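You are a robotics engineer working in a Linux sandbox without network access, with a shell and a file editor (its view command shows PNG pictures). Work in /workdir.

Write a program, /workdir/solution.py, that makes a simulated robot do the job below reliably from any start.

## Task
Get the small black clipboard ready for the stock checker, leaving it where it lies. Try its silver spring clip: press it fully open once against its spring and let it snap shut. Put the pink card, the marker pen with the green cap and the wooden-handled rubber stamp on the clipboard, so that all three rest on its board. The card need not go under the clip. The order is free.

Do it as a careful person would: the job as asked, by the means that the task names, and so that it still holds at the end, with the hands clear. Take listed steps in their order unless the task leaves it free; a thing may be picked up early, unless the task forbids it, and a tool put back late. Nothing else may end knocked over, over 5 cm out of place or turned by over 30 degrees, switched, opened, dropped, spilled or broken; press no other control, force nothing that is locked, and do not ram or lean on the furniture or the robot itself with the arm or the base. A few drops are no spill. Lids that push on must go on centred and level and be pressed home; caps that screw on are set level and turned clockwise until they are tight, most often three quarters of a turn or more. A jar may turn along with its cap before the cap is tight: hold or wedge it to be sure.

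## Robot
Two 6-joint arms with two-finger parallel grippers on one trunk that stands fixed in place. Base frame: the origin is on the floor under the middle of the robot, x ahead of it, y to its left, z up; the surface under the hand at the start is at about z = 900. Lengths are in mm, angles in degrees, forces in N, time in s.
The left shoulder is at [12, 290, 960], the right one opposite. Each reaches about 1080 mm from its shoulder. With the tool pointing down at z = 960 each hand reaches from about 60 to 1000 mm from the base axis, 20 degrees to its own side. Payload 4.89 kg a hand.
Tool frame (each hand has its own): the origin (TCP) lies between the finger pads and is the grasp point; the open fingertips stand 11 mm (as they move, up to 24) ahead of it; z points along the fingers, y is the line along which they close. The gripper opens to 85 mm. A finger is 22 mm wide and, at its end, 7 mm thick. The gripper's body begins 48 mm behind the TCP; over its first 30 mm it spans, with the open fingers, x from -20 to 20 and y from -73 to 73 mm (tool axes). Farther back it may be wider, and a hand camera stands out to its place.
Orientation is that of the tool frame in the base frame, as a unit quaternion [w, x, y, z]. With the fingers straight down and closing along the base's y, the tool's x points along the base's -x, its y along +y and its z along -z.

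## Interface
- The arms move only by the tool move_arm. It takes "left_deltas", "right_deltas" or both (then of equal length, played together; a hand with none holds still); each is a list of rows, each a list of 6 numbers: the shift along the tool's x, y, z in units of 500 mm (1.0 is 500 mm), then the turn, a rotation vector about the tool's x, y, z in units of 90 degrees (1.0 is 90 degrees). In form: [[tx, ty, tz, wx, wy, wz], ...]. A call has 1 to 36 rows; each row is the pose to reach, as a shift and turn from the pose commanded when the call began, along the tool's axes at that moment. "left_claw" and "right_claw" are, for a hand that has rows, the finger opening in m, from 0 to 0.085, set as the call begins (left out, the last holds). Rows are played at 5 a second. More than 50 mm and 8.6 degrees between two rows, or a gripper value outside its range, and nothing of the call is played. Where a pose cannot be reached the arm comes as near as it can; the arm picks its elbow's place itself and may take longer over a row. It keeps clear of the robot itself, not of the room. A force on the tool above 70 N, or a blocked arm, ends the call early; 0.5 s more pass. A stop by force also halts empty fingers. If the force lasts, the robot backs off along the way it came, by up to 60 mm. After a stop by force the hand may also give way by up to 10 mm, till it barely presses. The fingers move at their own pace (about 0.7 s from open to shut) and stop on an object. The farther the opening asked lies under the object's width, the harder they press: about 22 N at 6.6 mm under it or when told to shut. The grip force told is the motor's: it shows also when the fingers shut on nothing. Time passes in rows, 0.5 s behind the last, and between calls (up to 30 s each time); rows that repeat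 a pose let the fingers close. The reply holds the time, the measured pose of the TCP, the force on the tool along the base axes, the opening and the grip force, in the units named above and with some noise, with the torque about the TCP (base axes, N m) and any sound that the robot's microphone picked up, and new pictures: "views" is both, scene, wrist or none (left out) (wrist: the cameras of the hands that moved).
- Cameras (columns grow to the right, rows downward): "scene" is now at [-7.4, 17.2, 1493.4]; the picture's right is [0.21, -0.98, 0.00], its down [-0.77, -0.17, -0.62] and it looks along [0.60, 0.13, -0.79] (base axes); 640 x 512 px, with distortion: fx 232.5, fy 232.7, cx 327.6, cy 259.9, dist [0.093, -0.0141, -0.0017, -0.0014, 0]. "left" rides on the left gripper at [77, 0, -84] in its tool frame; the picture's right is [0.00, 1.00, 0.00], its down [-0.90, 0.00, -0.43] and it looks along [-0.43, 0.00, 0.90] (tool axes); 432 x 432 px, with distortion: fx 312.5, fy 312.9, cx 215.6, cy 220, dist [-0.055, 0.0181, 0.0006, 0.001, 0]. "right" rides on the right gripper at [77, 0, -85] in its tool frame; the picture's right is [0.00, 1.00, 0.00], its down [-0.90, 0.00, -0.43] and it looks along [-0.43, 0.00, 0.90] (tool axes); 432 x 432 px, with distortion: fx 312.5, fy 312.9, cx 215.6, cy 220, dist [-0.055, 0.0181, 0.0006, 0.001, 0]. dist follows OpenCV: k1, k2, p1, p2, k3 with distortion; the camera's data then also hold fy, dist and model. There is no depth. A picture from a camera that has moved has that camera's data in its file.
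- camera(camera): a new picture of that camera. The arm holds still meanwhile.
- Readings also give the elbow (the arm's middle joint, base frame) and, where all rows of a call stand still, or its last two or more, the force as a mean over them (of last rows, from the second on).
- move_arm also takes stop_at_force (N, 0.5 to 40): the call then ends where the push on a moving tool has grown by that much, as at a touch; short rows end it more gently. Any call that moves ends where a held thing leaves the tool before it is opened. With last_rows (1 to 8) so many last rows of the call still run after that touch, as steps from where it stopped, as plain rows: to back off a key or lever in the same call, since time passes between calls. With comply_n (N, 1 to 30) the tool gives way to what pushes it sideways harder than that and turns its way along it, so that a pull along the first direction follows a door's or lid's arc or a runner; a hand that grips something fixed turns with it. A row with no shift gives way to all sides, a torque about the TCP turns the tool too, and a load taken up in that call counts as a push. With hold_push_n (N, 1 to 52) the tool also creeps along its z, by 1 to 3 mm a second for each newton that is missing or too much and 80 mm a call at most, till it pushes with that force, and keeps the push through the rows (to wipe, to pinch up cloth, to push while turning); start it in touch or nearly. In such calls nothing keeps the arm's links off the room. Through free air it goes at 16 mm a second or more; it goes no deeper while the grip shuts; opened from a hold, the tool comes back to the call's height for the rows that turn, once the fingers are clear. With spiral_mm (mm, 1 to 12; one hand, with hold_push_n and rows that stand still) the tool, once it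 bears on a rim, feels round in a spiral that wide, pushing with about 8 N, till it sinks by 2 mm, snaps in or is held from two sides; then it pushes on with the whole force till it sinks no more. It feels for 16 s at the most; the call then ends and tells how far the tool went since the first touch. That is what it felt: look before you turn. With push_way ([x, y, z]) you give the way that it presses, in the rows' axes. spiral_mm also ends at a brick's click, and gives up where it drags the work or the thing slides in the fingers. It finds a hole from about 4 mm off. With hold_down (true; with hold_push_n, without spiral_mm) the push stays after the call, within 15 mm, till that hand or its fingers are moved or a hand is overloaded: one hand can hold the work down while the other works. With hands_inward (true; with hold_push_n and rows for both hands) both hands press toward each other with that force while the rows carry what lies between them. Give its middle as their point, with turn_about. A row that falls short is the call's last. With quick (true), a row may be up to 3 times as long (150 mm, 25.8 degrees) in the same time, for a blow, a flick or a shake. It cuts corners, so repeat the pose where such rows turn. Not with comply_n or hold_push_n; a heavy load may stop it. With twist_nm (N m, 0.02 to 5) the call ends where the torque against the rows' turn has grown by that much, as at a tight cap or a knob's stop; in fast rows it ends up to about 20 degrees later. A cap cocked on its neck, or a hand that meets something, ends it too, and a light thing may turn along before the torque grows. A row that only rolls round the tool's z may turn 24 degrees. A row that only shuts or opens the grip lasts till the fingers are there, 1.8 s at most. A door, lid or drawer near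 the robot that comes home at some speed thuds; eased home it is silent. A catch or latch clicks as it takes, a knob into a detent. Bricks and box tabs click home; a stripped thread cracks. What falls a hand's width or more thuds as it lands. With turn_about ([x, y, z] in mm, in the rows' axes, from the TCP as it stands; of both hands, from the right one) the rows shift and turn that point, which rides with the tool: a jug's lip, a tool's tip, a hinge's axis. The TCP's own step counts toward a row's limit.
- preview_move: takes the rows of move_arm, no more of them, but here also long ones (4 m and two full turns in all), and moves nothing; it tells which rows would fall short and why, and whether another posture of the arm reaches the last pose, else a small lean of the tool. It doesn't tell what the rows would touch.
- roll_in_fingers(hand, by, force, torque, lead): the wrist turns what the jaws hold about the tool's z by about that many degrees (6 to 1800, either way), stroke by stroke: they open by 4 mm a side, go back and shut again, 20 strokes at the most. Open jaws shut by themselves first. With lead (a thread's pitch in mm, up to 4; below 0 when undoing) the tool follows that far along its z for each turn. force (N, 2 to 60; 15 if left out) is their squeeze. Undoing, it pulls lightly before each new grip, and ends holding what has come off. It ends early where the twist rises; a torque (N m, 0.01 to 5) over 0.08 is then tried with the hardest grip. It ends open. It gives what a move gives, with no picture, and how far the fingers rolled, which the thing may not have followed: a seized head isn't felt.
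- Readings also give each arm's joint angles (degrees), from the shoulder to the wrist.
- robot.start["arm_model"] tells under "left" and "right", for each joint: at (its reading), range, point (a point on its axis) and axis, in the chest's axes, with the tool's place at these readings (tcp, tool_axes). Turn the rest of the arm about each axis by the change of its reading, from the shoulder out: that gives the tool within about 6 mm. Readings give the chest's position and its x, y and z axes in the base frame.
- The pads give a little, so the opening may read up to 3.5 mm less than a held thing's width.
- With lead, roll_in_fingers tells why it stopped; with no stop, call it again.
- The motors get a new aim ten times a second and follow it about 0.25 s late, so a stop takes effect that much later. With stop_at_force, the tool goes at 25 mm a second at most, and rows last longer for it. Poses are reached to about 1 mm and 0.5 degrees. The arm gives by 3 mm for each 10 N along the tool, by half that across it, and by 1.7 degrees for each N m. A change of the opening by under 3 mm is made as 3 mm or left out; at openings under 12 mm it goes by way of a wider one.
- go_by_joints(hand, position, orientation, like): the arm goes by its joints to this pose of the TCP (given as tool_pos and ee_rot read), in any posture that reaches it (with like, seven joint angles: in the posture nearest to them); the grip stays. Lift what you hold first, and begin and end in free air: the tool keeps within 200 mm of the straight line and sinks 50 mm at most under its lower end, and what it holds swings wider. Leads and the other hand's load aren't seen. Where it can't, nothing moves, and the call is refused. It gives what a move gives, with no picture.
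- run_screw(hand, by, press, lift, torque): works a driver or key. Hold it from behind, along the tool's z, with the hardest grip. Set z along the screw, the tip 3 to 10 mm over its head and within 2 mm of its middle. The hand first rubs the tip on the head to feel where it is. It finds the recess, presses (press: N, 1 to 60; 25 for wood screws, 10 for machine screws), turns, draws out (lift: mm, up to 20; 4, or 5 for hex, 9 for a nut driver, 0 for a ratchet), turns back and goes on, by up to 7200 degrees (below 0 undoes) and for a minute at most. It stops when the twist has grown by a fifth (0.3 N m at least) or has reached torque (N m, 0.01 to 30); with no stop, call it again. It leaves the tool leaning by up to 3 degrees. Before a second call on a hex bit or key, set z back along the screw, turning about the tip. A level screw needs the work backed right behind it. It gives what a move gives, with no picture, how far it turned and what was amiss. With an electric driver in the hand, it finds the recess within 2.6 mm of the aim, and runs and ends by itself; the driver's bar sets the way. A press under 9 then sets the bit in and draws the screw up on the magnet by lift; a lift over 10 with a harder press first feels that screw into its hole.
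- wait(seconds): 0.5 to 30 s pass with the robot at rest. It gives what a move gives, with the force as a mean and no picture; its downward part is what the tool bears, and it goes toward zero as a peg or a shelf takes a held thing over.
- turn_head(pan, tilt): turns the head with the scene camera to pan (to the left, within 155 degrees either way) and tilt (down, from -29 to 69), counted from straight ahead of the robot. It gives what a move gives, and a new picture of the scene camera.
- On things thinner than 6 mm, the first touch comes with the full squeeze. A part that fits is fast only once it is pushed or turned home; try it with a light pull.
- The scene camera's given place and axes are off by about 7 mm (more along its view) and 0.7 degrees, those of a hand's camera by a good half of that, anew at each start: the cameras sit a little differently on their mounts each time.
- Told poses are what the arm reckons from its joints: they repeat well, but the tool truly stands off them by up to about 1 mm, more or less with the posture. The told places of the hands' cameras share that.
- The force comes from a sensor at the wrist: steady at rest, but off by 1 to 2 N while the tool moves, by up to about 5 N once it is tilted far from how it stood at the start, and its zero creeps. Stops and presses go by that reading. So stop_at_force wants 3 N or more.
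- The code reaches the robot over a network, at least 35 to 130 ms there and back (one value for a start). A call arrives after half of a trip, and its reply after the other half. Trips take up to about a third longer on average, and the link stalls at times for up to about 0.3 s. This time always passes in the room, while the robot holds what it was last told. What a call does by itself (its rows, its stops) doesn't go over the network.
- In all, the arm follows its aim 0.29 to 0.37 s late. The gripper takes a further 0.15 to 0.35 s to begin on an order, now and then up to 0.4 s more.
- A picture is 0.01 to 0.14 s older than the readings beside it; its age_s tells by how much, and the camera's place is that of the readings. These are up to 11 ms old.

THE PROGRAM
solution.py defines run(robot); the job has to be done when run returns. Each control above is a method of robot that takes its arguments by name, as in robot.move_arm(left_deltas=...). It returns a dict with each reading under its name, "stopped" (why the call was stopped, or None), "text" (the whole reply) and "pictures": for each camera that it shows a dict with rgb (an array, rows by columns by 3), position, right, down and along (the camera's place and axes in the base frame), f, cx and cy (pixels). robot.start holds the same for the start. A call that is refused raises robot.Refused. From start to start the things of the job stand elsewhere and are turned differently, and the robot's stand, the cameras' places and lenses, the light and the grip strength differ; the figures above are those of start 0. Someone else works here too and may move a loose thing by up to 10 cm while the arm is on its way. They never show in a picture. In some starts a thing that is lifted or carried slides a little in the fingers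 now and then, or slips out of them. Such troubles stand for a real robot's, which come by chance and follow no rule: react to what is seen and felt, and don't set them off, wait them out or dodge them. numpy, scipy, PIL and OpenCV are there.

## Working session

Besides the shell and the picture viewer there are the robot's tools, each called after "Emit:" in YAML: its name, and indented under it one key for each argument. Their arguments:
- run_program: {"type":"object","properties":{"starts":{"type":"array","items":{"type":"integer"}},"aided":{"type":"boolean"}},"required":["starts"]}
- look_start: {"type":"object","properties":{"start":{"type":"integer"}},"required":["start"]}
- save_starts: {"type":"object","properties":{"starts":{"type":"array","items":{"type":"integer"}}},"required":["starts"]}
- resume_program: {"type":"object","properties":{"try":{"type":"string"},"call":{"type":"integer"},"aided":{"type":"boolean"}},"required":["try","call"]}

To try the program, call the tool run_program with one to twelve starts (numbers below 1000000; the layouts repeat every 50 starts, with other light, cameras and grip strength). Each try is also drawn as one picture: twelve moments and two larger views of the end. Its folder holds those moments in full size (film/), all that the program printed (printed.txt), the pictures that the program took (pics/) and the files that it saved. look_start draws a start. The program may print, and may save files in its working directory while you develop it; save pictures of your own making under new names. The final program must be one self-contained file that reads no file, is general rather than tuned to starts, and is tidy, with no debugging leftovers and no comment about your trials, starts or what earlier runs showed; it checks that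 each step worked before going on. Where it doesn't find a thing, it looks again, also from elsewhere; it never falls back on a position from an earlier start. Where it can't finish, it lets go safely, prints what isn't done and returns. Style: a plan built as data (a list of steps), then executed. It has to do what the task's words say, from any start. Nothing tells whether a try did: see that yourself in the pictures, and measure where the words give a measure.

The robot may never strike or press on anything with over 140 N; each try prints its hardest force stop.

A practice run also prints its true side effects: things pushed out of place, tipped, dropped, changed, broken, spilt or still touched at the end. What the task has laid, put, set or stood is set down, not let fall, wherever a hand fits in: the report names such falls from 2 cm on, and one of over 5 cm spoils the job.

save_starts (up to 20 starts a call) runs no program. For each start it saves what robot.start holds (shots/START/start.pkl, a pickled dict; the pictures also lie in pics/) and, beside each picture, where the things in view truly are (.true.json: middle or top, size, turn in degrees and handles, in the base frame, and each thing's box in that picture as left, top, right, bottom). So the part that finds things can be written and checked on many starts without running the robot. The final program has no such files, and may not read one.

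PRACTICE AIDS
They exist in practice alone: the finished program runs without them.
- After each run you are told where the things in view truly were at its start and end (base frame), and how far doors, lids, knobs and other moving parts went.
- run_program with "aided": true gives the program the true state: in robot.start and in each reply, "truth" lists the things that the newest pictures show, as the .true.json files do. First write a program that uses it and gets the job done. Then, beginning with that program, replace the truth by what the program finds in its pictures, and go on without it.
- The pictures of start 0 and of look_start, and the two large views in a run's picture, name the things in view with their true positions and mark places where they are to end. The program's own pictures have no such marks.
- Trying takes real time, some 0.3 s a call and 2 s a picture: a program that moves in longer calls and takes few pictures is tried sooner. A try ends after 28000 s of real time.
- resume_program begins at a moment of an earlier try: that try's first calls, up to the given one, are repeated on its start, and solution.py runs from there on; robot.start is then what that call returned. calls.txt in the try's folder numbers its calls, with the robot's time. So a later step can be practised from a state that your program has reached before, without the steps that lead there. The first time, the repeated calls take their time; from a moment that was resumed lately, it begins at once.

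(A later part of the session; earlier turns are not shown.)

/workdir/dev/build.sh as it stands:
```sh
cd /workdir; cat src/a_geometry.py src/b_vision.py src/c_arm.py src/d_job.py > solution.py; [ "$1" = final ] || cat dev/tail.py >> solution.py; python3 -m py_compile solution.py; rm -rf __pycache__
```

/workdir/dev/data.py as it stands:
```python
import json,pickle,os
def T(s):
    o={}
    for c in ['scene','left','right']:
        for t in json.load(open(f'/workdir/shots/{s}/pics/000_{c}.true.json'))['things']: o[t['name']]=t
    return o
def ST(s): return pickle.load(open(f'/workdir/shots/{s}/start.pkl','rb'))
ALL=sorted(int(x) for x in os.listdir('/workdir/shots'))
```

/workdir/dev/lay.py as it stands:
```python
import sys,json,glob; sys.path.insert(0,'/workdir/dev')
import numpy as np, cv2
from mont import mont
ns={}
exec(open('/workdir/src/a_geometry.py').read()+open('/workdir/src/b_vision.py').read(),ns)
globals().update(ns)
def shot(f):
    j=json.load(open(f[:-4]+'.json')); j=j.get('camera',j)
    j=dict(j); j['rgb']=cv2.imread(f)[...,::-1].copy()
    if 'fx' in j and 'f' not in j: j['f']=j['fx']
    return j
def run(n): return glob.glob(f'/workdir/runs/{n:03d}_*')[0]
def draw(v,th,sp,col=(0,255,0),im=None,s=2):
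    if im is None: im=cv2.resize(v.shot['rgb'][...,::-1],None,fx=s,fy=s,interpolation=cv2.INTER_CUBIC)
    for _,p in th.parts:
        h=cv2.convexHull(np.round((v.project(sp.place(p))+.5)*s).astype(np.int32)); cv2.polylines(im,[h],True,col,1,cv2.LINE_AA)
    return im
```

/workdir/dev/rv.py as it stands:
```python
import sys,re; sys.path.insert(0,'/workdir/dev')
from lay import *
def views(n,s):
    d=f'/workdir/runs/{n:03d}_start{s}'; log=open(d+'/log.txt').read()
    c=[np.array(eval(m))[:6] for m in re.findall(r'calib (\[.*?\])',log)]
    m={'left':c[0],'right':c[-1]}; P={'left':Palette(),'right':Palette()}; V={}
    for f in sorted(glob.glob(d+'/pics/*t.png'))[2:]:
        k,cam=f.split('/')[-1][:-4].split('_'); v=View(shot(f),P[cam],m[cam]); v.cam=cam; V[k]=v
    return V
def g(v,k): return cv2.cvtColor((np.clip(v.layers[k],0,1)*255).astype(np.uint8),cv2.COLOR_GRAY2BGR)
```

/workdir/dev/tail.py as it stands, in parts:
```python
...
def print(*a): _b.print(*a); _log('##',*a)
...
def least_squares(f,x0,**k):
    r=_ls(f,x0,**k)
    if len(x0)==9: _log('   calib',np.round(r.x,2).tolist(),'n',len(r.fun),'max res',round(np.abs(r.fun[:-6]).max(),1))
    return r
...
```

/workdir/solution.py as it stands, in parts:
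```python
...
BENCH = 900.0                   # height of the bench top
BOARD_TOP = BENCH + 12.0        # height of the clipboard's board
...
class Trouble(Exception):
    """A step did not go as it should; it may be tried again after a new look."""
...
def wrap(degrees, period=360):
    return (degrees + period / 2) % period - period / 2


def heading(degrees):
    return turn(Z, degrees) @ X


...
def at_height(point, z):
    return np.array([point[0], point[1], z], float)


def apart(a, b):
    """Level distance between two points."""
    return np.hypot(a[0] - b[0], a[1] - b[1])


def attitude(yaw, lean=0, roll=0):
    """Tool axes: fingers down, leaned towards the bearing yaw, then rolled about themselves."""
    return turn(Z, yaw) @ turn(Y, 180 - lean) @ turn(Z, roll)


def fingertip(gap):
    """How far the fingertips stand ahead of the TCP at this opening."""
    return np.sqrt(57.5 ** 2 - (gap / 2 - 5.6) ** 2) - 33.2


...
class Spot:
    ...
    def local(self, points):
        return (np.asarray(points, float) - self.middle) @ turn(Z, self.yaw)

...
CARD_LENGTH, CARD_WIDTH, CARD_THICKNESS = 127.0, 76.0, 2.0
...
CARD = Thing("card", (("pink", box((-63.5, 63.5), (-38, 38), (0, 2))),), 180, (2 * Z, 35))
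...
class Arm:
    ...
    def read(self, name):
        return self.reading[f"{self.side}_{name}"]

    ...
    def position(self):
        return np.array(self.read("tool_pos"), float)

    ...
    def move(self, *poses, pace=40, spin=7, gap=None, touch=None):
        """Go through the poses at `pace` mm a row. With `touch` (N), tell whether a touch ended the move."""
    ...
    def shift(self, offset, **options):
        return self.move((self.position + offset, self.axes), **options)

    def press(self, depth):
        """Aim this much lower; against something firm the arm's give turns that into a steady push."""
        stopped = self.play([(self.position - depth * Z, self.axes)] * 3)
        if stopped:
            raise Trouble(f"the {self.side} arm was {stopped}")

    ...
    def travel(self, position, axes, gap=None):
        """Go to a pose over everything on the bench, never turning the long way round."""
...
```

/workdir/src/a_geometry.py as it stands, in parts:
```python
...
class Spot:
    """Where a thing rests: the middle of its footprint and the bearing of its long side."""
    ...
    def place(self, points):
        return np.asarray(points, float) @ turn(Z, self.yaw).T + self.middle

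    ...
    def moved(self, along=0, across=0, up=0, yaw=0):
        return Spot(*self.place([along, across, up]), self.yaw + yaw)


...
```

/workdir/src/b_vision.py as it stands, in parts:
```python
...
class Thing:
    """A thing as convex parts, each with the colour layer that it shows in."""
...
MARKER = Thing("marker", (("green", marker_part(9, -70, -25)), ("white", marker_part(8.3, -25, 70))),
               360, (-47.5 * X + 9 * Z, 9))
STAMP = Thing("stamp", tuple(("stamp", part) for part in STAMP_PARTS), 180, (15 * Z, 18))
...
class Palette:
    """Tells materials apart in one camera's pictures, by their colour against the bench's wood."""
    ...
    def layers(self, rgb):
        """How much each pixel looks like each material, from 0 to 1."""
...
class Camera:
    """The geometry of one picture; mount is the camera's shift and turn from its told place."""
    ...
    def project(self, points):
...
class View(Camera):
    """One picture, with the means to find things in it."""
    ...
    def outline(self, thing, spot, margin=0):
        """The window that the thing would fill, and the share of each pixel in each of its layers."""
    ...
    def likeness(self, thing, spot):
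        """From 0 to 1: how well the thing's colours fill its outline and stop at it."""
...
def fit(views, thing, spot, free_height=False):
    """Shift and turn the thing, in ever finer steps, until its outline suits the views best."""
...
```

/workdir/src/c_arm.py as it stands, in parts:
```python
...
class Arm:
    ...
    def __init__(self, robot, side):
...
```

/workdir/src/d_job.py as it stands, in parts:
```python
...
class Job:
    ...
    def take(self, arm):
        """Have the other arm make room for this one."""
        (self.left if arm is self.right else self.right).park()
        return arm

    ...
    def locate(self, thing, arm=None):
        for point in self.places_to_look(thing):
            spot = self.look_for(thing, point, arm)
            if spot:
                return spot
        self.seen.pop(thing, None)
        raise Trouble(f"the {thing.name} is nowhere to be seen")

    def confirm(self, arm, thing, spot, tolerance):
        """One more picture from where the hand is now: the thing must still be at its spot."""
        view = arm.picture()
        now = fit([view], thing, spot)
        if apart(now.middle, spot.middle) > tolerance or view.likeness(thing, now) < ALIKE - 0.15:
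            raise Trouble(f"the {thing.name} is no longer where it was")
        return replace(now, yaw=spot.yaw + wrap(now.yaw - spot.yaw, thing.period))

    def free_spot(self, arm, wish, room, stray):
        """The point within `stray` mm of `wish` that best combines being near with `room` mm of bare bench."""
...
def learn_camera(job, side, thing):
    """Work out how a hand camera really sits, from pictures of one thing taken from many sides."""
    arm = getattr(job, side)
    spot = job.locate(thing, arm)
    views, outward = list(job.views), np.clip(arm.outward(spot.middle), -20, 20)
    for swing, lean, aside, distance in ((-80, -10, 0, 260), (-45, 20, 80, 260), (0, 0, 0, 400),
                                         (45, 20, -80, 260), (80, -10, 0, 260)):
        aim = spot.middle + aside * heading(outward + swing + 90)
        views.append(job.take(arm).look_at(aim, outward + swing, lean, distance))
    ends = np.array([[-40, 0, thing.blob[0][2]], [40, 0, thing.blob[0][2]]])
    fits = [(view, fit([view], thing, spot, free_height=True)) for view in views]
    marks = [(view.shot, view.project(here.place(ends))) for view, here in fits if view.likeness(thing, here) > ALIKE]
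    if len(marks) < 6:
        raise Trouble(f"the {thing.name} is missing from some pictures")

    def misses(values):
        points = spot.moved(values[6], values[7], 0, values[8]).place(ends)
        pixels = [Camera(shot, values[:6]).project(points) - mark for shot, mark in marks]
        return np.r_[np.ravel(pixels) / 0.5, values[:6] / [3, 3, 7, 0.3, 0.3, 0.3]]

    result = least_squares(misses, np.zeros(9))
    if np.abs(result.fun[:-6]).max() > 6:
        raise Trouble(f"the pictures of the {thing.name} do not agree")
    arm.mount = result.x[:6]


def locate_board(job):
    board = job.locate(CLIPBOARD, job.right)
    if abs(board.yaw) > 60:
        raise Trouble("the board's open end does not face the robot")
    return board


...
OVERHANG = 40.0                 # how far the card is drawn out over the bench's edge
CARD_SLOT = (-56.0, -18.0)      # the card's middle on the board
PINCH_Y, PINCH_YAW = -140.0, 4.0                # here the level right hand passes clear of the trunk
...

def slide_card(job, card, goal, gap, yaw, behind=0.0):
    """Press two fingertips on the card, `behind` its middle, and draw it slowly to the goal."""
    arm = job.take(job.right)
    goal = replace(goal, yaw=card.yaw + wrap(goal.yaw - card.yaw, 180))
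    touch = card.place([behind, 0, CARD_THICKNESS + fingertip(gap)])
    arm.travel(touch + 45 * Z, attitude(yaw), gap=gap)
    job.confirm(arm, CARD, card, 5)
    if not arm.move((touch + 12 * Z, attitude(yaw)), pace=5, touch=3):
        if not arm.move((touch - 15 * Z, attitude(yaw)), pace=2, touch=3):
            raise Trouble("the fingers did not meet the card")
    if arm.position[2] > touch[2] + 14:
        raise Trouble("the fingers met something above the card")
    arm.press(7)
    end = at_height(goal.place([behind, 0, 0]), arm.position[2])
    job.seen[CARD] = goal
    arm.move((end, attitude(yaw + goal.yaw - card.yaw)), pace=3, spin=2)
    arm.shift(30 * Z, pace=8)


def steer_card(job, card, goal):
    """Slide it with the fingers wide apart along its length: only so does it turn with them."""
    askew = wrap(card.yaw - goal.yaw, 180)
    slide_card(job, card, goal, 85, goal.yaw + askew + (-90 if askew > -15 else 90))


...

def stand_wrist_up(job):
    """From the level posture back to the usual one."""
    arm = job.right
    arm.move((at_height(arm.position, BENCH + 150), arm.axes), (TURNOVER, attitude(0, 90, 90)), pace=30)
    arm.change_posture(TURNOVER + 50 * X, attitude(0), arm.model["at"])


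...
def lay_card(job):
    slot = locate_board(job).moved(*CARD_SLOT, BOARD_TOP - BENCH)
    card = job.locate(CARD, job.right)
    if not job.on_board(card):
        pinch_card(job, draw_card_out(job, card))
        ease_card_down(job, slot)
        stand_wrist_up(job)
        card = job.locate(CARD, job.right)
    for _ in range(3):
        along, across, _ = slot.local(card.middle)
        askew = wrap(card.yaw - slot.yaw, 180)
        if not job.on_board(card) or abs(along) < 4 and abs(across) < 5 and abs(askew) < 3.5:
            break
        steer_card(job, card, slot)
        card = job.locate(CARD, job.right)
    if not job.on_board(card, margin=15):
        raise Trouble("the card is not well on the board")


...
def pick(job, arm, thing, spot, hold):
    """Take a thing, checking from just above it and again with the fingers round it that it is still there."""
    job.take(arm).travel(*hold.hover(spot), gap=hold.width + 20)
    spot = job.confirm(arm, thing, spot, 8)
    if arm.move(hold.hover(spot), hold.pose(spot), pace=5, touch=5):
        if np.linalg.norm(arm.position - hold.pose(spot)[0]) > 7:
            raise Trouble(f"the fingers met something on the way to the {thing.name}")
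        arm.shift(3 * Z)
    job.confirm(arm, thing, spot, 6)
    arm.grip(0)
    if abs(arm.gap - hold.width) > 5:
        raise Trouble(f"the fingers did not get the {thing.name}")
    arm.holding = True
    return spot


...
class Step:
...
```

Emit:
run_program:
  starts: [20,24,11,2,5,7,9,16]
  aided: true

```text
start 20: the program ran to its end; ended at 638 s after 341 calls; force stops 0; side effects: none; picture: runs/018_start20/film.png
truly, at the start (base frame, mm): small clipboard clip middle [809.0, -191.0, 920.0], turned to -0.0 degrees (shut 0.0, open 25.0); index card middle [425.0, -17.0, 901.0], turned -87.0 degrees; small clipboard middle [735.0, -175.0, 909.0], turned -102.0 degrees; marker pen middle [580.0, 327.0, 908.0], turned 0.0 degrees; rubber stamp middle [670.0, 359.0, 939.0], turned -134.0 degrees; sachet middle [514.0, 186.0, 908.0]; marker cap middle [580.0, 272.0, 910.0], turned 0.0 degrees; label roll middle [638.0, 110.0, 937.0], turned -80.0 degrees; sachet middle [544.0, 76.0, 908.0]; white label roll middle [693.0, -319.0, 958.0], turned -90.0 degrees; label roll middle [715.0, -55.0, 929.0], turned -70.0 degrees; low open carton middle [680.0, -362.0, 952.0], turned -107.0 degrees; white label roll middle [657.0, -403.0, 958.0], turned -90.0 degrees; label roll middle [728.0, 55.0, 929.0], turned -20.0 degrees; wad of clear bags middle [840.0, 53.0, 963.0]
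truly, at the end (base frame, mm): small clipboard clip middle [807.0, -190.0, 920.0], turned to -0.0 degrees (shut 0.0, open 25.0); index card middle [675.0, -182.0, 913.0], turned 168.0 degrees; small clipboard middle [734.0, -175.0, 909.0], turned -102.0 degrees; marker pen middle [580.0, 327.0, 908.0], turned 0.0 degrees; rubber stamp middle [756.0, -197.0, 951.0], turned 73.0 degrees; handwritten note middle [505.0, -565.0, 900.0], its own corners [[470.0, -491.0, 901.0], [443.0, -618.0, 900.0], [540.0, -639.0, 900.0], [567.0, -512.0, 900.0]], 100% lying open; white label roll middle [657.0, -403.0, 958.0], turned -90.0 degrees; marker cap middle [580.0, 272.0, 910.0], turned 0.0 degrees; low open carton middle [680.0, -362.0, 952.0], turned -107.0 degrees; white label roll middle [693.0, -319.0, 958.0], turned -90.0 degrees; sachet middle [514.0, 186.0, 908.0]; marker pen middle [507.0, 800.0, 908.0], turned -90.0 degrees
truly, parts that move: small clipboard clip turns from 0 (shut) to 25 (open) degrees: -0 at the start, -0 to 25 on the way, -0 at the end; tape gun pressure roller turns from 0 (shut) to 360 (open) degrees: -0 at the start, -0 to -0 on the way, -0 at the end
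learn the left camera: the pictures of the marker do not agree
learn the left camera: the pictures of the marker do not agree
learn the left camera: the pictures of the marker do not agree
bring the stamp over: it slipped out of the fingers
put the marker on the board: the marker is no longer where it was
put the marker on the board: the marker is no longer where it was
put the marker on the board: the marker is no longer where it was
put the marker on the board: the marker is no longer where it was
put the marker on the board: the marker is no longer where it was
put the marker on the board: the marker is no longer where it was
check the board: the marker is no longer where it was
check the board: the marker is no longer where it was
check the board: the marker is no longer where it was
Not done: the marker is not on the board

start 24: the program ran to its end; ended at 830 s after 427 calls; force stops 0; side effects: none; picture: runs/018_start24/film.png
truly, at the start (base frame, mm): small clipboard clip middle [909.0, -241.0, 920.0], turned to -0.0 degrees (shut 0.0, open 25.0); index card middle [632.0, -160.0, 901.0], turned 84.0 degrees; small clipboard middle [835.0, -225.0, 909.0], turned -102.0 degrees; marker pen middle [680.0, 277.0, 908.0], turned 0.0 degrees; rubber stamp middle [1017.0, 356.0, 939.0], turned 180.0 degrees; sachet middle [614.0, 136.0, 908.0]; marker cap middle [680.0, 222.0, 910.0], turned 0.0 degrees; white label roll middle [793.0, -369.0, 958.0], turned -90.0 degrees; sachet middle [644.0, 26.0, 908.0]; white label roll middle [757.0, -453.0, 958.0], turned -90.0 degrees; label roll middle [738.0, 60.0, 937.0], turned -80.0 degrees; low open carton middle [780.0, -412.0, 952.0], turned -107.0 degrees; label roll middle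 [815.0, -105.0, 929.0], turned -70.0 degrees
truly, at the end (base frame, mm): small clipboard clip middle [907.0, -241.0, 920.0], turned to -0.0 degrees (shut 0.0, open 25.0); index card middle [774.0, -231.0, 913.0], turned -12.0 degrees; small clipboard middle [833.0, -225.0, 909.0], turned -102.0 degrees; marker pen middle [680.0, 277.0, 908.0], turned 0.0 degrees; rubber stamp middle [858.0, -247.0, 951.0], turned 78.0 degrees; handwritten note middle [605.0, -615.0, 900.0], its own corners [[569.0, -541.0, 901.0], [542.0, -668.0, 900.0], [640.0, -689.0, 900.0], [667.0, -562.0, 900.0]], 100% lying open; marker cap middle [552.0, 750.0, 910.0], turned -90.0 degrees; white label roll middle [757.0, -453.0, 958.0], turned -90.0 degrees; marker pen middle [607.0, 750.0, 908.0], turned -90.0 degrees; low open carton middle [780.0, -412.0, 952.0], turned -107.0 degrees
truly, parts that move: small clipboard clip turns from 0 (shut) to 25 (open) degrees: -0 at the start, -0 to 25 on the way, -0 at the end; tape gun pressure roller turns from 0 (shut) to 360 (open) degrees: -0 at the start, -0 to -0 on the way, -0 at the end; tape gun tape roll turns from 0 (shut) to 360 (open) degrees: 0.1 at the start, 0.1 to 0.1 on the way, 0.1 at the end
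learn the left camera: the pictures of the marker do not agree
learn the left camera: the pictures of the marker do not agree
learn the left camera: the pictures of the marker do not agree
lay the card on the board: the card is no longer where it was
lay the card on the board: the card would not come to the bench's edge
bring the stamp over: it slipped out of the fingers
put the marker on the board: the marker is no longer where it was
put the marker on the board: the marker is no longer where it was
put the marker on the board: the marker is no longer where it was
put the marker on the board: the marker is no longer where it was
put the marker on the board: the marker is no longer where it was
put the marker on the board: the marker is no longer where it was
check the board: the marker is no longer where it was
check the board: the marker is no longer where it was
check the board: the marker is no longer where it was
Not done: the marker is not on the board

start 11: the program ran to its end; ended at 534 s after 277 calls; force stops 0; side effects: none; picture: runs/018_start11/film.png
truly, at the start (base frame, mm): small clipboard clip middle [909.0, -241.0, 920.0], turned to -0.0 degrees (shut 0.0, open 25.0); index card middle [582.0, -372.0, 901.0], turned -89.0 degrees; small clipboard middle [835.0, -225.0, 909.0], turned -102.0 degrees; marker pen middle [680.0, 277.0, 908.0], turned 0.0 degrees; rubber stamp middle [896.0, 439.0, 939.0], turned -129.0 degrees; sachet middle [614.0, 136.0, 908.0]; sachet middle [644.0, 26.0, 908.0]; white label roll middle [793.0, -369.0, 958.0], turned -90.0 degrees; marker cap middle [680.0, 222.0, 910.0], turned 0.0 degrees; label roll middle [738.0, 60.0, 937.0], turned -80.0 degrees; white label roll middle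 [757.0, -453.0, 958.0], turned -90.0 degrees; label roll middle [815.0, -105.0, 929.0], turned -70.0 degrees; low open carton middle [780.0, -412.0, 952.0], turned -107.0 degrees
truly, at the end (base frame, mm): small clipboard clip middle [908.0, -241.0, 920.0], turned to -0.0 degrees (shut 0.0, open 25.0); index card middle [776.0, -233.0, 913.0], turned 168.0 degrees; small clipboard middle [834.0, -225.0, 909.0], turned -102.0 degrees; marker pen middle [819.0, -190.0, 920.0], turned -102.0 degrees; rubber stamp middle [857.0, -249.0, 951.0], turned -102.0 degrees; handwritten note middle [605.0, -615.0, 900.0], its own corners [[569.0, -541.0, 901.0], [542.0, -668.0, 900.0], [640.0, -689.0, 900.0], [667.0, -562.0, 900.0]], 100% lying open; marker cap middle [552.0, 750.0, 910.0], turned -90.0 degrees; white label roll middle [757.0, -453.0, 958.0], turned -90.0 degrees; marker pen middle [607.0, 750.0, 908.0], turned -90.0 degrees; low open carton middle [780.0, -412.0, 952.0], turned -107.0 degrees
truly, parts that move: small clipboard clip turns from 0 (shut) to 25 (open) degrees: -0 at the start, -0 to 25 on the way, -0 at the end; tape gun pressure roller turns from 0 (shut) to 360 (open) degrees: -0 at the start, -0 to -0 on the way, -0 at the end; tape gun tape roll turns from 0 (shut) to 360 (open) degrees: 0.1 at the start, 0.1 to 0.1 on the way, 0.1 at the end
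learn the left camera: the pictures of the marker do not agree
learn the left camera: the pictures of the marker do not agree
learn the left camera: the pictures of the marker do not agree
put the marker on the board: the marker is no longer where it was
put the marker on the board: the marker is no longer where it was
put the marker on the board: the marker is no longer where it was
The clipboard is ready.

start 2: the program ran to its end; ended at 455 s after 246 calls; force stops 0; side effects: none; picture: runs/018_start2/film.png
truly, at the start (base frame, mm): small clipboard clip middle [859.0, -241.0, 920.0], turned to -0.0 degrees (shut 0.0, open 25.0); index card middle [492.0, -200.0, 901.0], turned 178.0 degrees; small clipboard middle [785.0, -225.0, 909.0], turned -102.0 degrees; marker pen middle [630.0, 277.0, 908.0], turned 0.0 degrees; rubber stamp middle [695.0, 278.0, 939.0], turned 171.0 degrees; white label roll middle [707.0, -453.0, 958.0], turned -90.0 degrees; white label roll middle [743.0, -369.0, 958.0], turned -90.0 degrees; low open carton middle [730.0, -412.0, 952.0], turned -107.0 degrees; sachet middle [564.0, 136.0, 908.0]; marker cap middle [630.0, 222.0, 910.0], turned 0.0 degrees; label roll middle [688.0, 60.0, 937.0], turned -80.0 degrees; sachet middle [594.0, 26.0, 908.0]; handwritten note middle [555.0, -615.0, 900.0], its own corners [[519.0, -541.0, 901.0], [492.0, -668.0, 900.0], [590.0, -689.0, 900.0], [617.0, -562.0, 900.0]], 100% lying open; label roll middle [765.0, -105.0, 929.0], turned -70.0 degrees; label roll middle [778.0, 5.0, 929.0], turned -20.0 degrees
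truly, at the end (base frame, mm): small clipboard clip middle [858.0, -241.0, 920.0], turned to -0.0 degrees (shut 0.0, open 25.0); index card middle [727.0, -231.0, 913.0], turned 168.0 degrees; small clipboard middle [785.0, -225.0, 909.0], turned -102.0 degrees; marker pen middle [770.0, -189.0, 920.0], turned -102.0 degrees; rubber stamp middle [810.0, -249.0, 951.0], turned 77.0 degrees; handwritten note middle [555.0, -615.0, 900.0], its own corners [[519.0, -541.0, 901.0], [492.0, -668.0, 900.0], [590.0, -689.0, 900.0], [617.0, -562.0, 900.0]], 100% lying open; white label roll middle [707.0, -453.0, 958.0], turned -90.0 degrees; marker cap middle [502.0, 750.0, 910.0], turned -90.0 degrees; low open carton middle [730.0, -412.0, 952.0], turned -107.0 degrees; marker pen middle [557.0, 750.0, 908.0], turned -90.0 degrees; white label roll middle [743.0, -369.0, 958.0], turned -90.0 degrees
truly, parts that move: small clipboard clip turns from 0 (shut) to 25 (open) degrees: -0 at the start, -0 to 25 on the way, -0 at the end; tape gun pressure roller turns from 0 (shut) to 360 (open) degrees: -0 at the start, -0 to -0 on the way, -0 at the end
learn the left camera: the pictures of the marker do not agree
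learn the left camera: the pictures of the marker do not agree
learn the left camera: the pictures of the marker do not agree
lay the card on the board: the card is no longer where it was
The clipboard is ready.

start 5: the program ran to its end; ended at 782 s after 413 calls; force stops 0; side effects: none; picture: runs/018_start5/film.png
truly, at the start (base frame, mm): small clipboard clip middle [909.0, -191.0, 920.0], turned to -0.0 degrees (shut 0.0, open 25.0); index card middle [642.0, -119.0, 901.0], turned 113.0 degrees; small clipboard middle [835.0, -175.0, 909.0], turned -102.0 degrees; marker pen middle [680.0, 327.0, 908.0], turned 0.0 degrees; rubber stamp middle [739.0, 452.0, 939.0], turned -4.0 degrees; white label roll middle [793.0, -319.0, 958.0], turned -90.0 degrees; white label roll middle [757.0, -403.0, 958.0], turned -90.0 degrees; sachet middle [614.0, 186.0, 908.0]; low open carton middle [780.0, -362.0, 952.0], turned -107.0 degrees; marker cap middle [680.0, 272.0, 910.0], turned 0.0 degrees; label roll middle [815.0, -55.0, 929.0], turned -70.0 degrees; sachet middle [644.0, 76.0, 908.0]; label roll middle [738.0, 110.0, 937.0], turned -80.0 degrees; handwritten note middle [605.0, -565.0, 900.0], its own corners [[570.0, -491.0, 901.0], [542.0, -618.0, 900.0], [640.0, -639.0, 900.0], [667.0, -512.0, 900.0]], 100% lying open; label roll middle [828.0, 55.0, 929.0], turned -20.0 degrees
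truly, at the end (base frame, mm): small clipboard clip middle [908.0, -191.0, 920.0], turned to -0.0 degrees (shut 0.0, open 25.0); index card middle [776.0, -180.0, 913.0], turned 168.0 degrees; small clipboard middle [835.0, -175.0, 909.0], turned -102.0 degrees; marker pen middle [680.0, 327.0, 908.0], turned 0.0 degrees; rubber stamp middle [856.0, -199.0, 951.0], turned -98.0 degrees; handwritten note middle [605.0, -565.0, 900.0], its own corners [[570.0, -491.0, 901.0], [542.0, -618.0, 900.0], [640.0, -639.0, 900.0], [667.0, -512.0, 900.0]], 100% lying open; white label roll middle [757.0, -403.0, 958.0], turned -90.0 degrees; marker cap middle [680.0, 272.0, 910.0], turned 0.0 degrees; marker cap middle [552.0, 800.0, 910.0], turned -90.0 degrees; sachet middle [614.0, 186.0, 908.0]
truly, parts that move: small clipboard clip turns from 0 (shut) to 25 (open) degrees: -0 at the start, -0 to 25 on the way, -0 at the end; tape gun pressure roller turns from 0 (shut) to 360 (open) degrees: -0 at the start, -0 to -0 on the way, -0 at the end
learn the left camera: the pictures of the marker do not agree
learn the left camera: the pictures of the marker do not agree
learn the left camera: the pictures of the marker do not agree
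lay the card on the board: the card would not come to the bench's edge
put the marker on the board: the marker is no longer where it was
put the marker on the board: the marker is no longer where it was
put the marker on the board: the marker is no longer where it was
put the marker on the board: the marker is no longer where it was
put the marker on the board: the marker is no longer where it was
put the marker on the board: the marker is no longer where it was
check the board: the marker is no longer where it was
check the board: the marker is no longer where it was
check the board: the marker is no longer where it was
Not done: the marker is not on the board

start 7: the program ran to its end; ended at 464 s after 243 calls; force stops 0; side effects: none; picture: runs/018_start7/film.png
truly, at the start (base frame, mm): small clipboard clip middle [859.0, -191.0, 920.0], turned to -0.0 degrees (shut 0.0, open 25.0); index card middle [496.0, -36.0, 901.0], turned -18.0 degrees; small clipboard middle [785.0, -175.0, 909.0], turned -102.0 degrees; marker pen middle [630.0, 327.0, 908.0], turned 0.0 degrees; rubber stamp middle [784.0, 387.0, 939.0], turned 131.0 degrees; marker cap middle [630.0, 272.0, 910.0], turned 0.0 degrees; sachet middle [564.0, 186.0, 908.0]; label roll middle [688.0, 110.0, 937.0], turned -80.0 degrees; sachet middle [594.0, 76.0, 908.0]; label roll middle [778.0, 55.0, 929.0], turned -20.0 degrees; white label roll middle [743.0, -319.0, 958.0], turned -90.0 degrees; white label roll middle [707.0, -403.0, 958.0], turned -90.0 degrees; low open carton middle [730.0, -362.0, 952.0], turned -107.0 degrees; label roll middle [765.0, -55.0, 929.0], turned -70.0 degrees; wad of clear bags middle [890.0, 53.0, 963.0]
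truly, at the end (base frame, mm): small clipboard clip middle [857.0, -191.0, 920.0], turned to -0.0 degrees (shut 0.0, open 25.0); index card middle [724.0, -181.0, 913.0], turned -12.0 degrees; small clipboard middle [784.0, -175.0, 909.0], turned -102.0 degrees; marker pen middle [770.0, -139.0, 920.0], turned -102.0 degrees; rubber stamp middle [807.0, -200.0, 951.0], turned 78.0 degrees; handwritten note middle [555.0, -565.0, 900.0], its own corners [[520.0, -491.0, 901.0], [492.0, -618.0, 900.0], [590.0, -639.0, 900.0], [617.0, -512.0, 900.0]], 100% lying open; white label roll middle [707.0, -403.0, 958.0], turned -90.0 degrees; low open carton middle [730.0, -362.0, 952.0], turned -107.0 degrees; marker cap middle [502.0, 800.0, 910.0], turned -90.0 degrees; sachet middle [564.0, 186.0, 908.0]; white label roll middle [743.0, -319.0, 958.0], turned -90.0 degrees; marker pen middle [557.0, 800.0, 908.0], turned -90.0 degrees
truly, parts that move: small clipboard clip turns from 0 (shut) to 25 (open) degrees: -0 at the start, -0 to 25 on the way, -0 at the end; tape gun pressure roller turns from 0 (shut) to 360 (open) degrees: -0 at the start, -0 to -0 on the way, -0 at the end
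learn the left camera: the pictures of the marker do not agree
learn the left camera: the pictures of the marker do not agree
learn the left camera: the pictures of the marker do not agree
The clipboard is ready.

start 9: the program ran to its end; ended at 503 s after 255 calls; force stops 0; side effects: none; picture: runs/018_start9/film.png
truly, at the start (base frame, mm): small clipboard clip middle [909.0, -241.0, 920.0], turned to -0.0 degrees (shut 0.0, open 25.0); index card middle [635.0, -135.0, 901.0], turned -108.0 degrees; small clipboard middle [835.0, -225.0, 909.0], turned -102.0 degrees; marker pen middle [680.0, 277.0, 908.0], turned 0.0 degrees; rubber stamp middle [1031.0, 344.0, 939.0], turned 169.0 degrees; white label roll middle [793.0, -369.0, 958.0], turned -90.0 degrees; white label roll middle [757.0, -453.0, 958.0], turned -90.0 degrees; low open carton middle [780.0, -412.0, 952.0], turned -107.0 degrees; sachet middle [614.0, 136.0, 908.0]; marker cap middle [680.0, 222.0, 910.0], turned 0.0 degrees; sachet middle [644.0, 26.0, 908.0]; handwritten note middle [605.0, -615.0, 900.0], its own corners [[569.0, -541.0, 901.0], [542.0, -668.0, 900.0], [640.0, -689.0, 900.0], [667.0, -562.0, 900.0]], 100% lying open; label roll middle [815.0, -105.0, 929.0], turned -70.0 degrees; label roll middle [738.0, 60.0, 937.0], turned -80.0 degrees
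truly, at the end (base frame, mm): small clipboard clip middle [907.0, -241.0, 920.0], turned to -0.0 degrees (shut 0.0, open 25.0); index card middle [774.0, -232.0, 913.0], turned 168.0 degrees; small clipboard middle [833.0, -225.0, 909.0], turned -102.0 degrees; marker pen middle [819.0, -188.0, 920.0], turned -102.0 degrees; rubber stamp middle [857.0, -247.0, 951.0], turned 77.0 degrees; handwritten note middle [605.0, -615.0, 900.0], its own corners [[569.0, -541.0, 901.0], [542.0, -668.0, 900.0], [640.0, -689.0, 900.0], [667.0, -562.0, 900.0]], 100% lying open; marker cap middle [552.0, 750.0, 910.0], turned -90.0 degrees; white label roll middle [757.0, -453.0, 958.0], turned -90.0 degrees; marker pen middle [607.0, 750.0, 908.0], turned -90.0 degrees; low open carton middle [780.0, -412.0, 952.0], turned -107.0 degrees
truly, parts that move: small clipboard clip turns from 0 (shut) to 25 (open) degrees: -0 at the start, -0 to 25 on the way, -0 at the end; tape gun pressure roller turns from 0 (shut) to 360 (open) degrees: -0 at the start, -0 to -0 on the way, -0 at the end
learn the left camera: the pictures of the marker do not agree
learn the left camera: the pictures of the marker do not agree
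learn the left camera: the pictures of the marker do not agree
The clipboard is ready.

start 16: the program ran to its end; ended at 515 s after 271 calls; force stops 0; side effects: none; picture: runs/018_start16/film.png
truly, at the start (base frame, mm): small clipboard clip middle [859.0, -291.0, 920.0], turned to -0.0 degrees (shut 0.0, open 25.0); index card middle [595.0, -227.0, 901.0], turned -96.0 degrees; small clipboard middle [785.0, -275.0, 909.0], turned -102.0 degrees; marker pen middle [630.0, 227.0, 908.0], turned 0.0 degrees; rubber stamp middle [828.0, 421.0, 939.0], turned 63.0 degrees; sachet middle [564.0, 86.0, 908.0]; marker cap middle [630.0, 172.0, 910.0], turned 0.0 degrees; label roll middle [688.0, 10.0, 937.0], turned -80.0 degrees; sachet middle [594.0, -24.0, 908.0]; white label roll middle [743.0, -419.0, 958.0], turned -90.0 degrees; label roll middle [765.0, -155.0, 929.0], turned -70.0 degrees; low open carton middle [730.0, -462.0, 952.0], turned -107.0 degrees; white label roll middle [707.0, -503.0, 958.0], turned -90.0 degrees; label roll middle [778.0, -45.0, 929.0], turned -20.0 degrees; wad of clear bags middle [890.0, -47.0, 963.0]
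truly, at the end (base frame, mm): small clipboard clip middle [857.0, -291.0, 920.0], turned to -0.0 degrees (shut 0.0, open 25.0); index card middle [724.0, -282.0, 913.0], turned 168.0 degrees; small clipboard middle [784.0, -275.0, 909.0], turned -102.0 degrees; marker pen middle [769.0, -242.0, 920.0], turned -102.0 degrees; rubber stamp middle [806.0, -301.0, 951.0], turned 77.0 degrees; marker cap middle [502.0, 700.0, 910.0], turned -90.0 degrees; handwritten note middle [555.0, -665.0, 900.0], its own corners [[519.0, -591.0, 901.0], [492.0, -718.0, 900.0], [590.0, -739.0, 900.0], [617.0, -612.0, 900.0]], 100% lying open; white label roll middle [707.0, -503.0, 958.0], turned -90.0 degrees; marker pen middle [557.0, 700.0, 908.0], turned -90.0 degrees; low open carton middle [730.0, -462.0, 952.0], turned -107.0 degrees; white label roll middle [743.0, -419.0, 958.0], turned -90.0 degrees
truly, parts that move: small clipboard clip turns from 0 (shut) to 25 (open) degrees: -0 at the start, -0 to 25 on the way, -0 at the end; tape gun pressure roller turns from 0 (shut) to 360 (open) degrees: -0 at the start, -0 to -0 on the way, -0 at the end; tape gun tape roll turns from 0 (shut) to 360 (open) degrees: 0.1 at the start, 0.1 to 0.1 on the way, 0.1 at the end; order box short right flap turns from 0 (shut) to 190 (open) degrees: 102 at the start, 102 to 102 on the way, 102 at the end
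learn the left camera: the pictures of the marker do not agree
learn the left camera: the pictures of the marker do not agree
learn the left camera: the pictures of the marker do not agree
lay the card on the board: the card is no longer where it was
put the marker on the board: the marker is no longer where it was
The clipboard is ready.
```

```bash
cd /workdir; grep -h "calib" runs/018_start{20,24,11,5}/log.txt | cut -c1-130 | awk 'NR%4==1||NR%4==0'; sed -n '/lay the card on the board$/,/bring the stamp/p' runs/018_start5/log.txt | grep -v press| cut -c1-130 | head -24; grep -A4 "put the marker on the board$" runs/018_start5/log.txt; grep "confirm marker" runs/018_start{5,20,24}/log.txt | cut -c1-130| awk 'NR%5==1'
```

```text
   calib [-1.31, -4.28, -10.1, 0.13, -0.22, -0.5, -1.21, 5.97, 0.49] n 34 max res 10.1
   calib [-1.08, -4.33, 3.15, -0.23, -0.08, -0.11, 2.03, -1.68, 0.17] n 34 max res 2.0
   calib [-0.69, -8.5, -5.52, -0.31, -0.14, 0.15, 0.09, 7.95, -0.21] n 34 max res 11.9
   calib [0.39, 5.05, -2.69, -0.14, 0.28, -0.12, 3.89, -2.7, 0.28] n 34 max res 1.9
   calib [3.62, -3.32, -4.48, -0.37, 0.07, 0.35, 4.04, 1.94, -0.29] n 34 max res 12.0
   calib [3.32, 3.08, -12.52, -0.01, 0.16, -0.1, -5.05, 0.27, 0.18] n 34 max res 2.1
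   calib [4.52, -6.02, -10.2, 0.24, 0.34, -0.69, 6.97, 8.27, 0.93] n 34 max res 11.7
   calib [1.9, 1.39, -4.81, -0.17, 0.1, -0.13, -2.52, 0.7, 0.17] n 34 max res 1.7
86 128.8 lay the card on the board
   91 measure clipboard (833.2,-174.3,900.0,-12.0) [0.99, 0.99] err(-1.8,0.7,0.0,0.0)
   95 measure card (641.0,-117.7,900.0,-67.0) [0.99, 0.98] err(-1.0,1.3,0.0,0.0)
   free [ 572.1 -140.7  900. ] [ 572.1 -140.7  900. ]
   100 confirm card d [ 0.6 -0. ] 0.0 1.0 err(-0.5,1.2,0.0,0.0)
   111 measure card (579.0,-124.8,900.0,-18.2) [0.98, 0.98] err(-1.0,1.2,0.0,-0.2)
   114 confirm card d [0.2 0.5] 0.2 1.0 err(-0.8,1.7,0.0,0.0)
   124 measure card (576.4,-127.8,900.0,-14.5) [0.99, 0.98] err(-0.6,1.2,0.0,-0.5)
   127 confirm card d [0.6 0.3] 0.0 1.0 err(-0.0,1.5,0.0,-0.5)
   137 measure card (575.2,-130.3,900.0,-11.5) [0.99, 0.98] err(-0.8,1.7,0.0,-0.5)
   140 confirm card d [0. 0.] 0.0 1.0 err(-0.8,1.7,0.0,-0.5)
   150 measure card (574.2,-132.9,900.0,-9.2) [0.99, 0.98] err(-0.8,1.1,0.0,-0.2)
   153 confirm card d [-0.1 -0.5] 0.2 0.99 err(-0.9,0.6,0.0,0.0)
   163 measure card (572.8,-134.5,900.0,-7.0) [0.99, 0.98] err(-1.2,1.5,0.0,0.0)
## lay the card on the board: the card would not come to the bench's edge
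   168 measure clipboard (833.1,-174.3,900.0,-12.0) [0.99, 0.98] err(-1.9,0.7,0.0,0.0)
   172 measure card (573.2,-134.5,900.0,-6.8) [0.99, 0.99] err(-0.8,1.5,0.0,0.2)
   free [ 572.1 -140.7  900. ] [ 572.1 -140.7  900. ]
   177 confirm card d [-0.6 -0.6] -0.2 0.99 err(-1.4,1.0,0.0,0.0)
   187 measure card (573.0,-135.5,900.0,-5.2) [0.99, 0.98] err(-1.0,1.5,0.0,-0.2)
   190 confirm card d [-0.1 -0.7] 0.0 0.99 err(-1.1,0.7,0.0,-0.2)
   200 measure card (573.1,-136.6,900.0,-3.8) [0.99, 0.99] err(-0.9,1.4,0.0,0.2)
   203 confirm card d [-0.5 -0.2] 0.0 1.0 err(-1.4,1.2,0.0,0.2)
   213 measure card (516.2,-144.3,900.0,3.0) [0.99, 0.98] err(-1.8,0.7,0.0,0.0)
258 490.9 put the marker on the board
   263 measure marker (688.0,313.3,900.0,89.0) [0.76, 0.7] err(8.0,-6.4,0.0,-1.0)
   clutter 0 0.0
   clutter 20 0.0
   clutter -20 0.0
runs/018_start5/log.txt:   268 confirm marker d [-1.2 15.5] 0.2 0.87 err(6.7,9.1,0.0,-0.8)
runs/018_start5/log.txt:   323 confirm marker d [-2.1 14.8] 0.2 0.89 err(5.9,8.9,0.0,-0.8)
runs/018_start20/log.txt:   207 confirm marker d [-6.9  6.1] 0.2 0.83 err(-1.4,8.1,0.0,-0.2)
runs/018_start20/log.txt:   296 confirm marker d [-7.4  5.8] 0.2 0.84 err(-1.6,7.8,0.0,-0.2)
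runs/018_start24/log.txt:   304 confirm marker d [-8.   8.7] 0.2 0.85 err(-2.2,9.8,0.0,0.5)
runs/018_start24/log.txt:   403 confirm marker d [-8.3  8.7] 0.2 0.86 err(-2.2,9.6,0.0,0.5)
```

```bash
cd /workdir && cat > /tmp/a.py <<'E'
import sys; sys.path.insert(0,'/workdir/dev')
from rv import *
from data import T,ST,ALL
from multiprocessing import Pool
def solve(marks,spot,ends):
    def misses(values):
        points = spot.moved(values[6], values[7], 0, values[8]).place(ends)
        pixels = [Camera(shot, values[:6]).project(points) - mark for shot, mark in marks]
        return np.r_[np.ravel(pixels) / 0.5, values[:6] / [3, 3, 7, 0.3, 0.3, 0.3]]
    return least_squares(misses,np.zeros(9))
CAP=Thing('cap',MARKER.parts[:1],360,MARKER.blob)
def one(s):
    d=f'/workdir/runs/018_start{s}'; P=Palette(); out=[]
    fs=sorted(glob.glob(d+'/pics/*left.png'))[1:]
    V=[View(shot(f),P) for f in fs]
    t=T(s); c=np.array(t['small clipboard']['centre'][:2])+[-155,495]; true=Spot(c[0],c[1]-0.3,900,90)
    st=t['rubber stamp']; stamp=Spot(*st['centre'][:2],900,st['yaw'])
    for name in ('fixed','fixed2','centroid'):
        m=np.zeros(6); spot=true.moved(2,-2,0,1)
        for it in range(1 if name=='fixed' else 2):
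            for v in V: Camera.__init__(v,v.shot,m)
            ends=np.array([[-40,0,9],[40,0,9.]]) if name!='centroid' else MARKER.blob[0][None]
            marks=[]
            for v in V[:7]:
                h=fit([v],MARKER,spot); px=v.project(h.place(ends))
                if name=='centroid':
                    w,sh=v.outline(CAP,h,6); a=sh['green']; b=v.layers['green'][w]*cv2.dilate(a,np.ones((11,11),np.uint8))
                    cen=lambda i: np.array([cv2.moments(i.astype(np.float32))[k] for k in ('m10','m01')])/i.sum()
                    px=px+cen(b)-cen(a)
                marks.append((v.shot,px))
            R=solve(marks,spot,ends); m=R.x[:6]; spot=spot.moved(R.x[6],R.x[7],0,R.x[8] if name!='centroid' else 0)
        for v in V: Camera.__init__(v,v.shot,m)
        errs=[]
        for v in V[21:]:
            for th,tr in ((MARKER,true),(STAMP,stamp)):
                dist=np.linalg.norm(v.origin-tr.middle)
                if dist<300 and v.likeness(th,tr)>.4:
                    f=fit([v],th,tr); errs.append((th.name[0],int(dist),*np.round((f.middle-tr.middle)[:2],1).tolist()))
        seen=set(); errs=[e for e in errs if (e[0],e[1]//25) not in seen and not seen.add((e[0],e[1]//25))]
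        out.append(f"{s} {name} {np.round(m,1).tolist()} res {np.abs(R.fun[:-6]).max():.1f} e{np.round((spot.middle-true.middle)[:2],1)} "+' '.join(f'{a}{b}({c},{d})' for a,b,c,d in errs[:6]))
    return '\n'.join(out)
print('\n'.join(Pool(4).map(one,(20,24,11,2,5,7,9,16))))
E
python3 /tmp/a.py
```

```text
20 fixed [-2.1, -3.4, -3.4, 0.4, -0.0, -0.5] res 3.0 e[0.3 2.7] m261(1.5,2.5) s262(0.3,0.4) m224(1.3,3.0) s232(0.0,0.0) m164(1.4,3.0) s177(-0.5,0.2)
20 fixed2 [-1.8, -2.7, -3.6, 0.5, -0.1, -0.6] res 2.4 e[0.5 2.2] m261(1.8,2.5) s262(0.9,0.6) m224(1.5,2.5) s232(0.4,0.0) m165(1.7,2.7) s178(0.5,0.2)
20 centroid [-1.9, -4.0, -5.7, 0.4, -0.1, 0.3] res 2.6 e[ 8.7 -0.8] m263(-0.5,3.3) s264(-0.3,0.3) m226(-0.5,3.5) s234(-0.7,0.0) m166(-0.7,3.2) s180(-0.3,-0.4)
24 fixed [-0.2, -8.0, -1.1, -0.2, -0.2, 0.2] res 5.3 e[-1.   0.9] s215(-1.0,0.5) s162(-1.5,0.4) m291(-1.5,1.0) m259(-1.2,0.8) m188(-1.0,1.5) m173(-1.2,2.0)
24 fixed2 [-0.2, -7.8, 1.0, -0.1, -0.2, -0.2] res 5.8 e[-0.9  1.3] s213(-0.7,0.5) s160(-1.0,0.6) m289(-2.2,1.3) m257(-1.0,0.8) m186(-1.0,3.0) m171(-0.7,2.8)
24 centroid [-1.4, -7.7, 0.6, 0.1, -0.0, 0.9] res 3.8 e[ 2.1 -0.3] s214(-1.2,0.4) s161(-1.5,-0.3) m289(-2.5,0.5) m258(-1.7,1.2) m187(-0.1,2.0) m172(-0.8,2.2)
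11 fixed [3.3, -2.6, 0.9, -0.1, 0.1, 0.6] res 3.8 e[0.2 0.8] s259(1.2,-0.2) s214(1.1,-0.9) s157(-0.1,-0.6) m258(0.2,0.8) m188(1.0,2.2) m122(1.0,1.5)
11 fixed2 [3.2, -2.5, 1.8, -0.1, 0.1, 0.6] res 3.5 e[0.4 1.3] s259(1.1,-0.2) s213(0.9,-0.7) s156(-0.2,-0.5) m257(0.2,0.8) m187(1.0,2.8) m121(1.0,2.2)
11 centroid [2.8, -2.2, -0.3, 0.0, 0.2, 1.1] res 3.5 e[-5.2 -0.8] s261(1.1,-0.2) s215(1.0,-0.8) s159(0.4,-0.9) m259(-0.3,1.0) m189(1.3,1.5) m123(1.2,1.0)
2 fixed [-1.0, -0.1, 5.9, 0.3, 0.1, -0.0] res 6.9 e[0.7 0.3] m250(0.5,0.2) s257(2.0,-0.3) m243(0.2,0.2) m197(0.0,1.0) s212(2.0,-0.0) m139(-0.5,1.0)
2 fixed2 [-1.0, -0.2, 9.1, 0.4, 0.1, -0.1] res 4.5 e[1.  0.6] m247(1.5,1.0) s254(2.3,0.1) m194(1.2,1.5) s208(2.0,0.1) m136(0.8,2.0) s154(2.1,0.5)
2 centroid [-1.7, -0.9, 9.8, 0.4, 0.2, 0.8] res 2.7 e[-1.3 -0.6] m246(0.8,2.0) s253(0.9,-0.4) m193(0.4,2.7) s208(1.0,0.1) m135(-0.0,2.5) s153(0.7,-0.2)
5 fixed [4.3, -4.6, -4.4, 0.5, 0.4, -0.5] res 2.6 e[0.6 1.4] m278(0.6,2.0) s263(1.2,-0.8) s222(1.0,-0.1) s167(0.5,-0.8) m264(0.7,1.0) m195(1.0,1.8)
5 fixed2 [4.1, -4.4, -4.2, 0.6, 0.4, -0.6] res 2.4 e[0.5 1.2] m278(0.8,1.9) s263(1.2,-1.2) s222(1.0,-0.3) s167(0.5,-0.9) m264(0.5,0.5) m195(1.0,1.8)
5 centroid [4.2, -5.2, -5.5, 0.5, 0.4, 0.3] res 2.6 e[ 4.6 -0.9] m279(-1.9,2.7) s264(0.4,-1.1) s223(0.5,-0.2) s168(-0.1,-1.3) m265(0.0,1.0) m196(1.2,0.7)
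7 fixed [-0.9, -3.7, 3.1, -0.2, -0.2, -0.4] res 6.4 e[-0.5  0.4] s256(-0.4,-0.6) s218(-0.5,-0.1) s162(-0.3,0.4) m257(-0.7,-0.0) m184(-0.4,1.0) m130(-1.0,0.2)
7 fixed2 [-1.3, -4.0, 5.5, -0.2, -0.1, -0.5] res 5.2 e[-0.4  0.6] s254(-0.2,-0.5) s216(-0.7,-0.2) s159(-0.8,0.2) m255(-0.8,0.5) m182(-0.3,1.0) m128(-0.7,0.5)
7 centroid [-2.1, -3.7, 5.8, 0.0, 0.1, 0.5] res 2.5 e[ 6.  -0.9] s254(-0.9,-0.4) s216(-1.0,-0.2) s159(-1.0,-0.6) m254(-1.3,1.3) m181(0.2,1.0) m128(0.0,0.5)
9 fixed [2.2, -0.8, 3.9, -0.0, 0.1, -0.1] res 6.6 e[-1.4  0.9] s207(-2.1,0.9) s149(-3.3,1.5) m258(-1.6,1.0) m183(-1.2,1.5) m131(-1.6,1.0)
9 fixed2 [1.4, -0.6, 5.5, 0.0, 0.2, 0.1] res 3.8 e[-1.3  1.6] s205(-1.7,0.5) s147(-2.9,0.8) m256(-1.6,1.0) m181(-1.0,1.8) m129(-1.0,2.0)
9 centroid [1.0, -0.5, 4.4, 0.1, 0.3, 0.9] res 3.4 e[ 0.3 -0.2] s206(-2.4,0.7) s148(-3.5,0.4) m257(-2.0,1.5) m183(-0.6,1.5) m130(-0.6,1.5)
16 fixed [5.2, -0.0, 3.5, -0.1, -0.2, -0.2] res 5.2 e[0.1 2.1] s259(-0.0,0.6) s213(0.7,1.0) s157(0.2,1.6) m257(0.0,2.0) m185(0.3,3.5) m131(0.0,2.0)
16 fixed2 [4.6, -0.2, 5.7, -0.0, -0.1, -0.3] res 5.0 e[0.1 2.4] s257(0.0,0.5) s211(0.8,1.0) s155(0.1,1.4) m255(-0.0,2.2) m183(0.3,3.5) m128(0.1,3.0)
16 centroid [3.5, -0.5, 5.0, 0.0, 0.1, 0.6] res 3.3 e[1.8 0.9] s257(-0.6,0.3) s212(-0.1,0.6) s156(-0.8,0.5) m255(-0.8,2.2) m183(1.0,3.2) m129(1.5,2.0)
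```

```bash
cd /workdir && python3 - <<'E'
p='src/d_job.py'; s=open(p).read()
def rep(a,b,cnt=1):
    global s
    assert s.count(a)==cnt,(a,s.count(a)); s=s.replace(a,b)
rep("fit([view], thing, spot, free_height=True)) for view in views]","fit([view], thing, spot, free_height=thing is CARD)) for view in views]")
rep("np.abs(result.fun[:-6]).max() > 6","np.abs(result.fun[:-6]).max() > 12")
rep("spot = job.confirm(arm, thing, spot, 8)","spot = job.confirm(arm, thing, spot, 15)")
a=s.index("def slide_card"); b=s.index("def stand_wrist_up")
s=s[:a]+'''def rubbing_path(start, end, yaw, swing):
    """Poses from start to end. A card turns only while it slides, so small loops lengthen the way as needed."""
    radius, way = 11, max(apart(start, end), abs(swing) * 5.5)
    loops = np.ceil(way / (2 * np.pi * radius)) if way > apart(start, end) + 10 else 0
    return [(start + share * (end - start) + radius * (X - heading(360 * loops * share)), attitude(yaw + share * swing))
            for share in np.linspace(0, 1, int(18 * loops) + 2)[1:]]


def slide_card(job, card, goal, yaw, behind=0.0):
    """Press two fingertips on the card, `behind` its middle, and draw it slowly to the goal."""
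    arm, gap = job.take(job.right), 48
    swing = wrap(goal.yaw - card.yaw, 180)
    touch = card.place([behind, 0, CARD_THICKNESS + fingertip(gap)])
    axes = attitude(yaw - swing)
    arm.travel(touch + 45 * Z, axes, gap=gap)
    job.confirm(arm, CARD, card, 5)
    if not arm.move((touch + 12 * Z, axes), pace=5, touch=3) and not arm.move((touch - 15 * Z, axes), pace=2, touch=3):
        raise Trouble("the fingers did not meet the card")
    if arm.position[2] > touch[2] + 14:
        raise Trouble("the fingers met something above the card")
    arm.press(7)
    job.seen[CARD] = goal
    end = at_height(goal.place([behind, 0, 0]), arm.position[2])
    arm.move(*rubbing_path(arm.position, end, yaw - swing, swing), pace=5, spin=2)
    arm.shift(30 * Z, pace=8)


def draw_card_out(job, card):
    """Bring the card to the bench's edge in front of the board, end on and partly over the edge."""
    edge = job.edge
    wish = edge.place([80, PINCH_Y - edge.y, 0])
    ready = Spot(*job.free_spot(job.right, wish, 76, 25), PINCH_YAW)
    goal = ready.moved(CARD_LENGTH / 2 - OVERHANG - edge.local(ready.middle)[0])
    for _ in range(5):
        card = replace(card, yaw=goal.yaw + wrap(card.yaw - goal.yaw, 180))
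        deep, aside, _ = goal.local(card.middle)
        askew = card.yaw - goal.yaw
        if abs(deep) < 5 and abs(aside) < 20 and abs(askew) < 5:
            return card
        if deep > 5 and abs(aside) < 25 and abs(askew) < deep / 5.5:
            slide_card(job, card, goal, goal.yaw, behind=22)
        else:
            slide_card(job, card, ready, goal.yaw - askew / 2)
        card = job.locate(CARD, job.right)
    raise Trouble("the card would not come to the bench's edge")


'''+s[b:]
rep("        steer_card(job, card, slot)\n","        slide_card(job, card, slot, slot.yaw - 90)\n")
open(p,'w').write(s)
E
sh dev/build.sh; cat >> solution.py <<'E'
def offboard(job):
    slot = locate_board(job).moved(*CARD_SLOT, BOARD_TOP - BENCH)
    card = job.locate(CARD, job.right)
    slide_card(job, card, slot.moved(10,8,0,9), slot.yaw - 90)
    lay_card(job); locate_board(job)
PLAN=[PLAN[0],PLAN[2],PLAN[5],Step('x',offboard,tries=1)]
E
```

```text
(no output)
```

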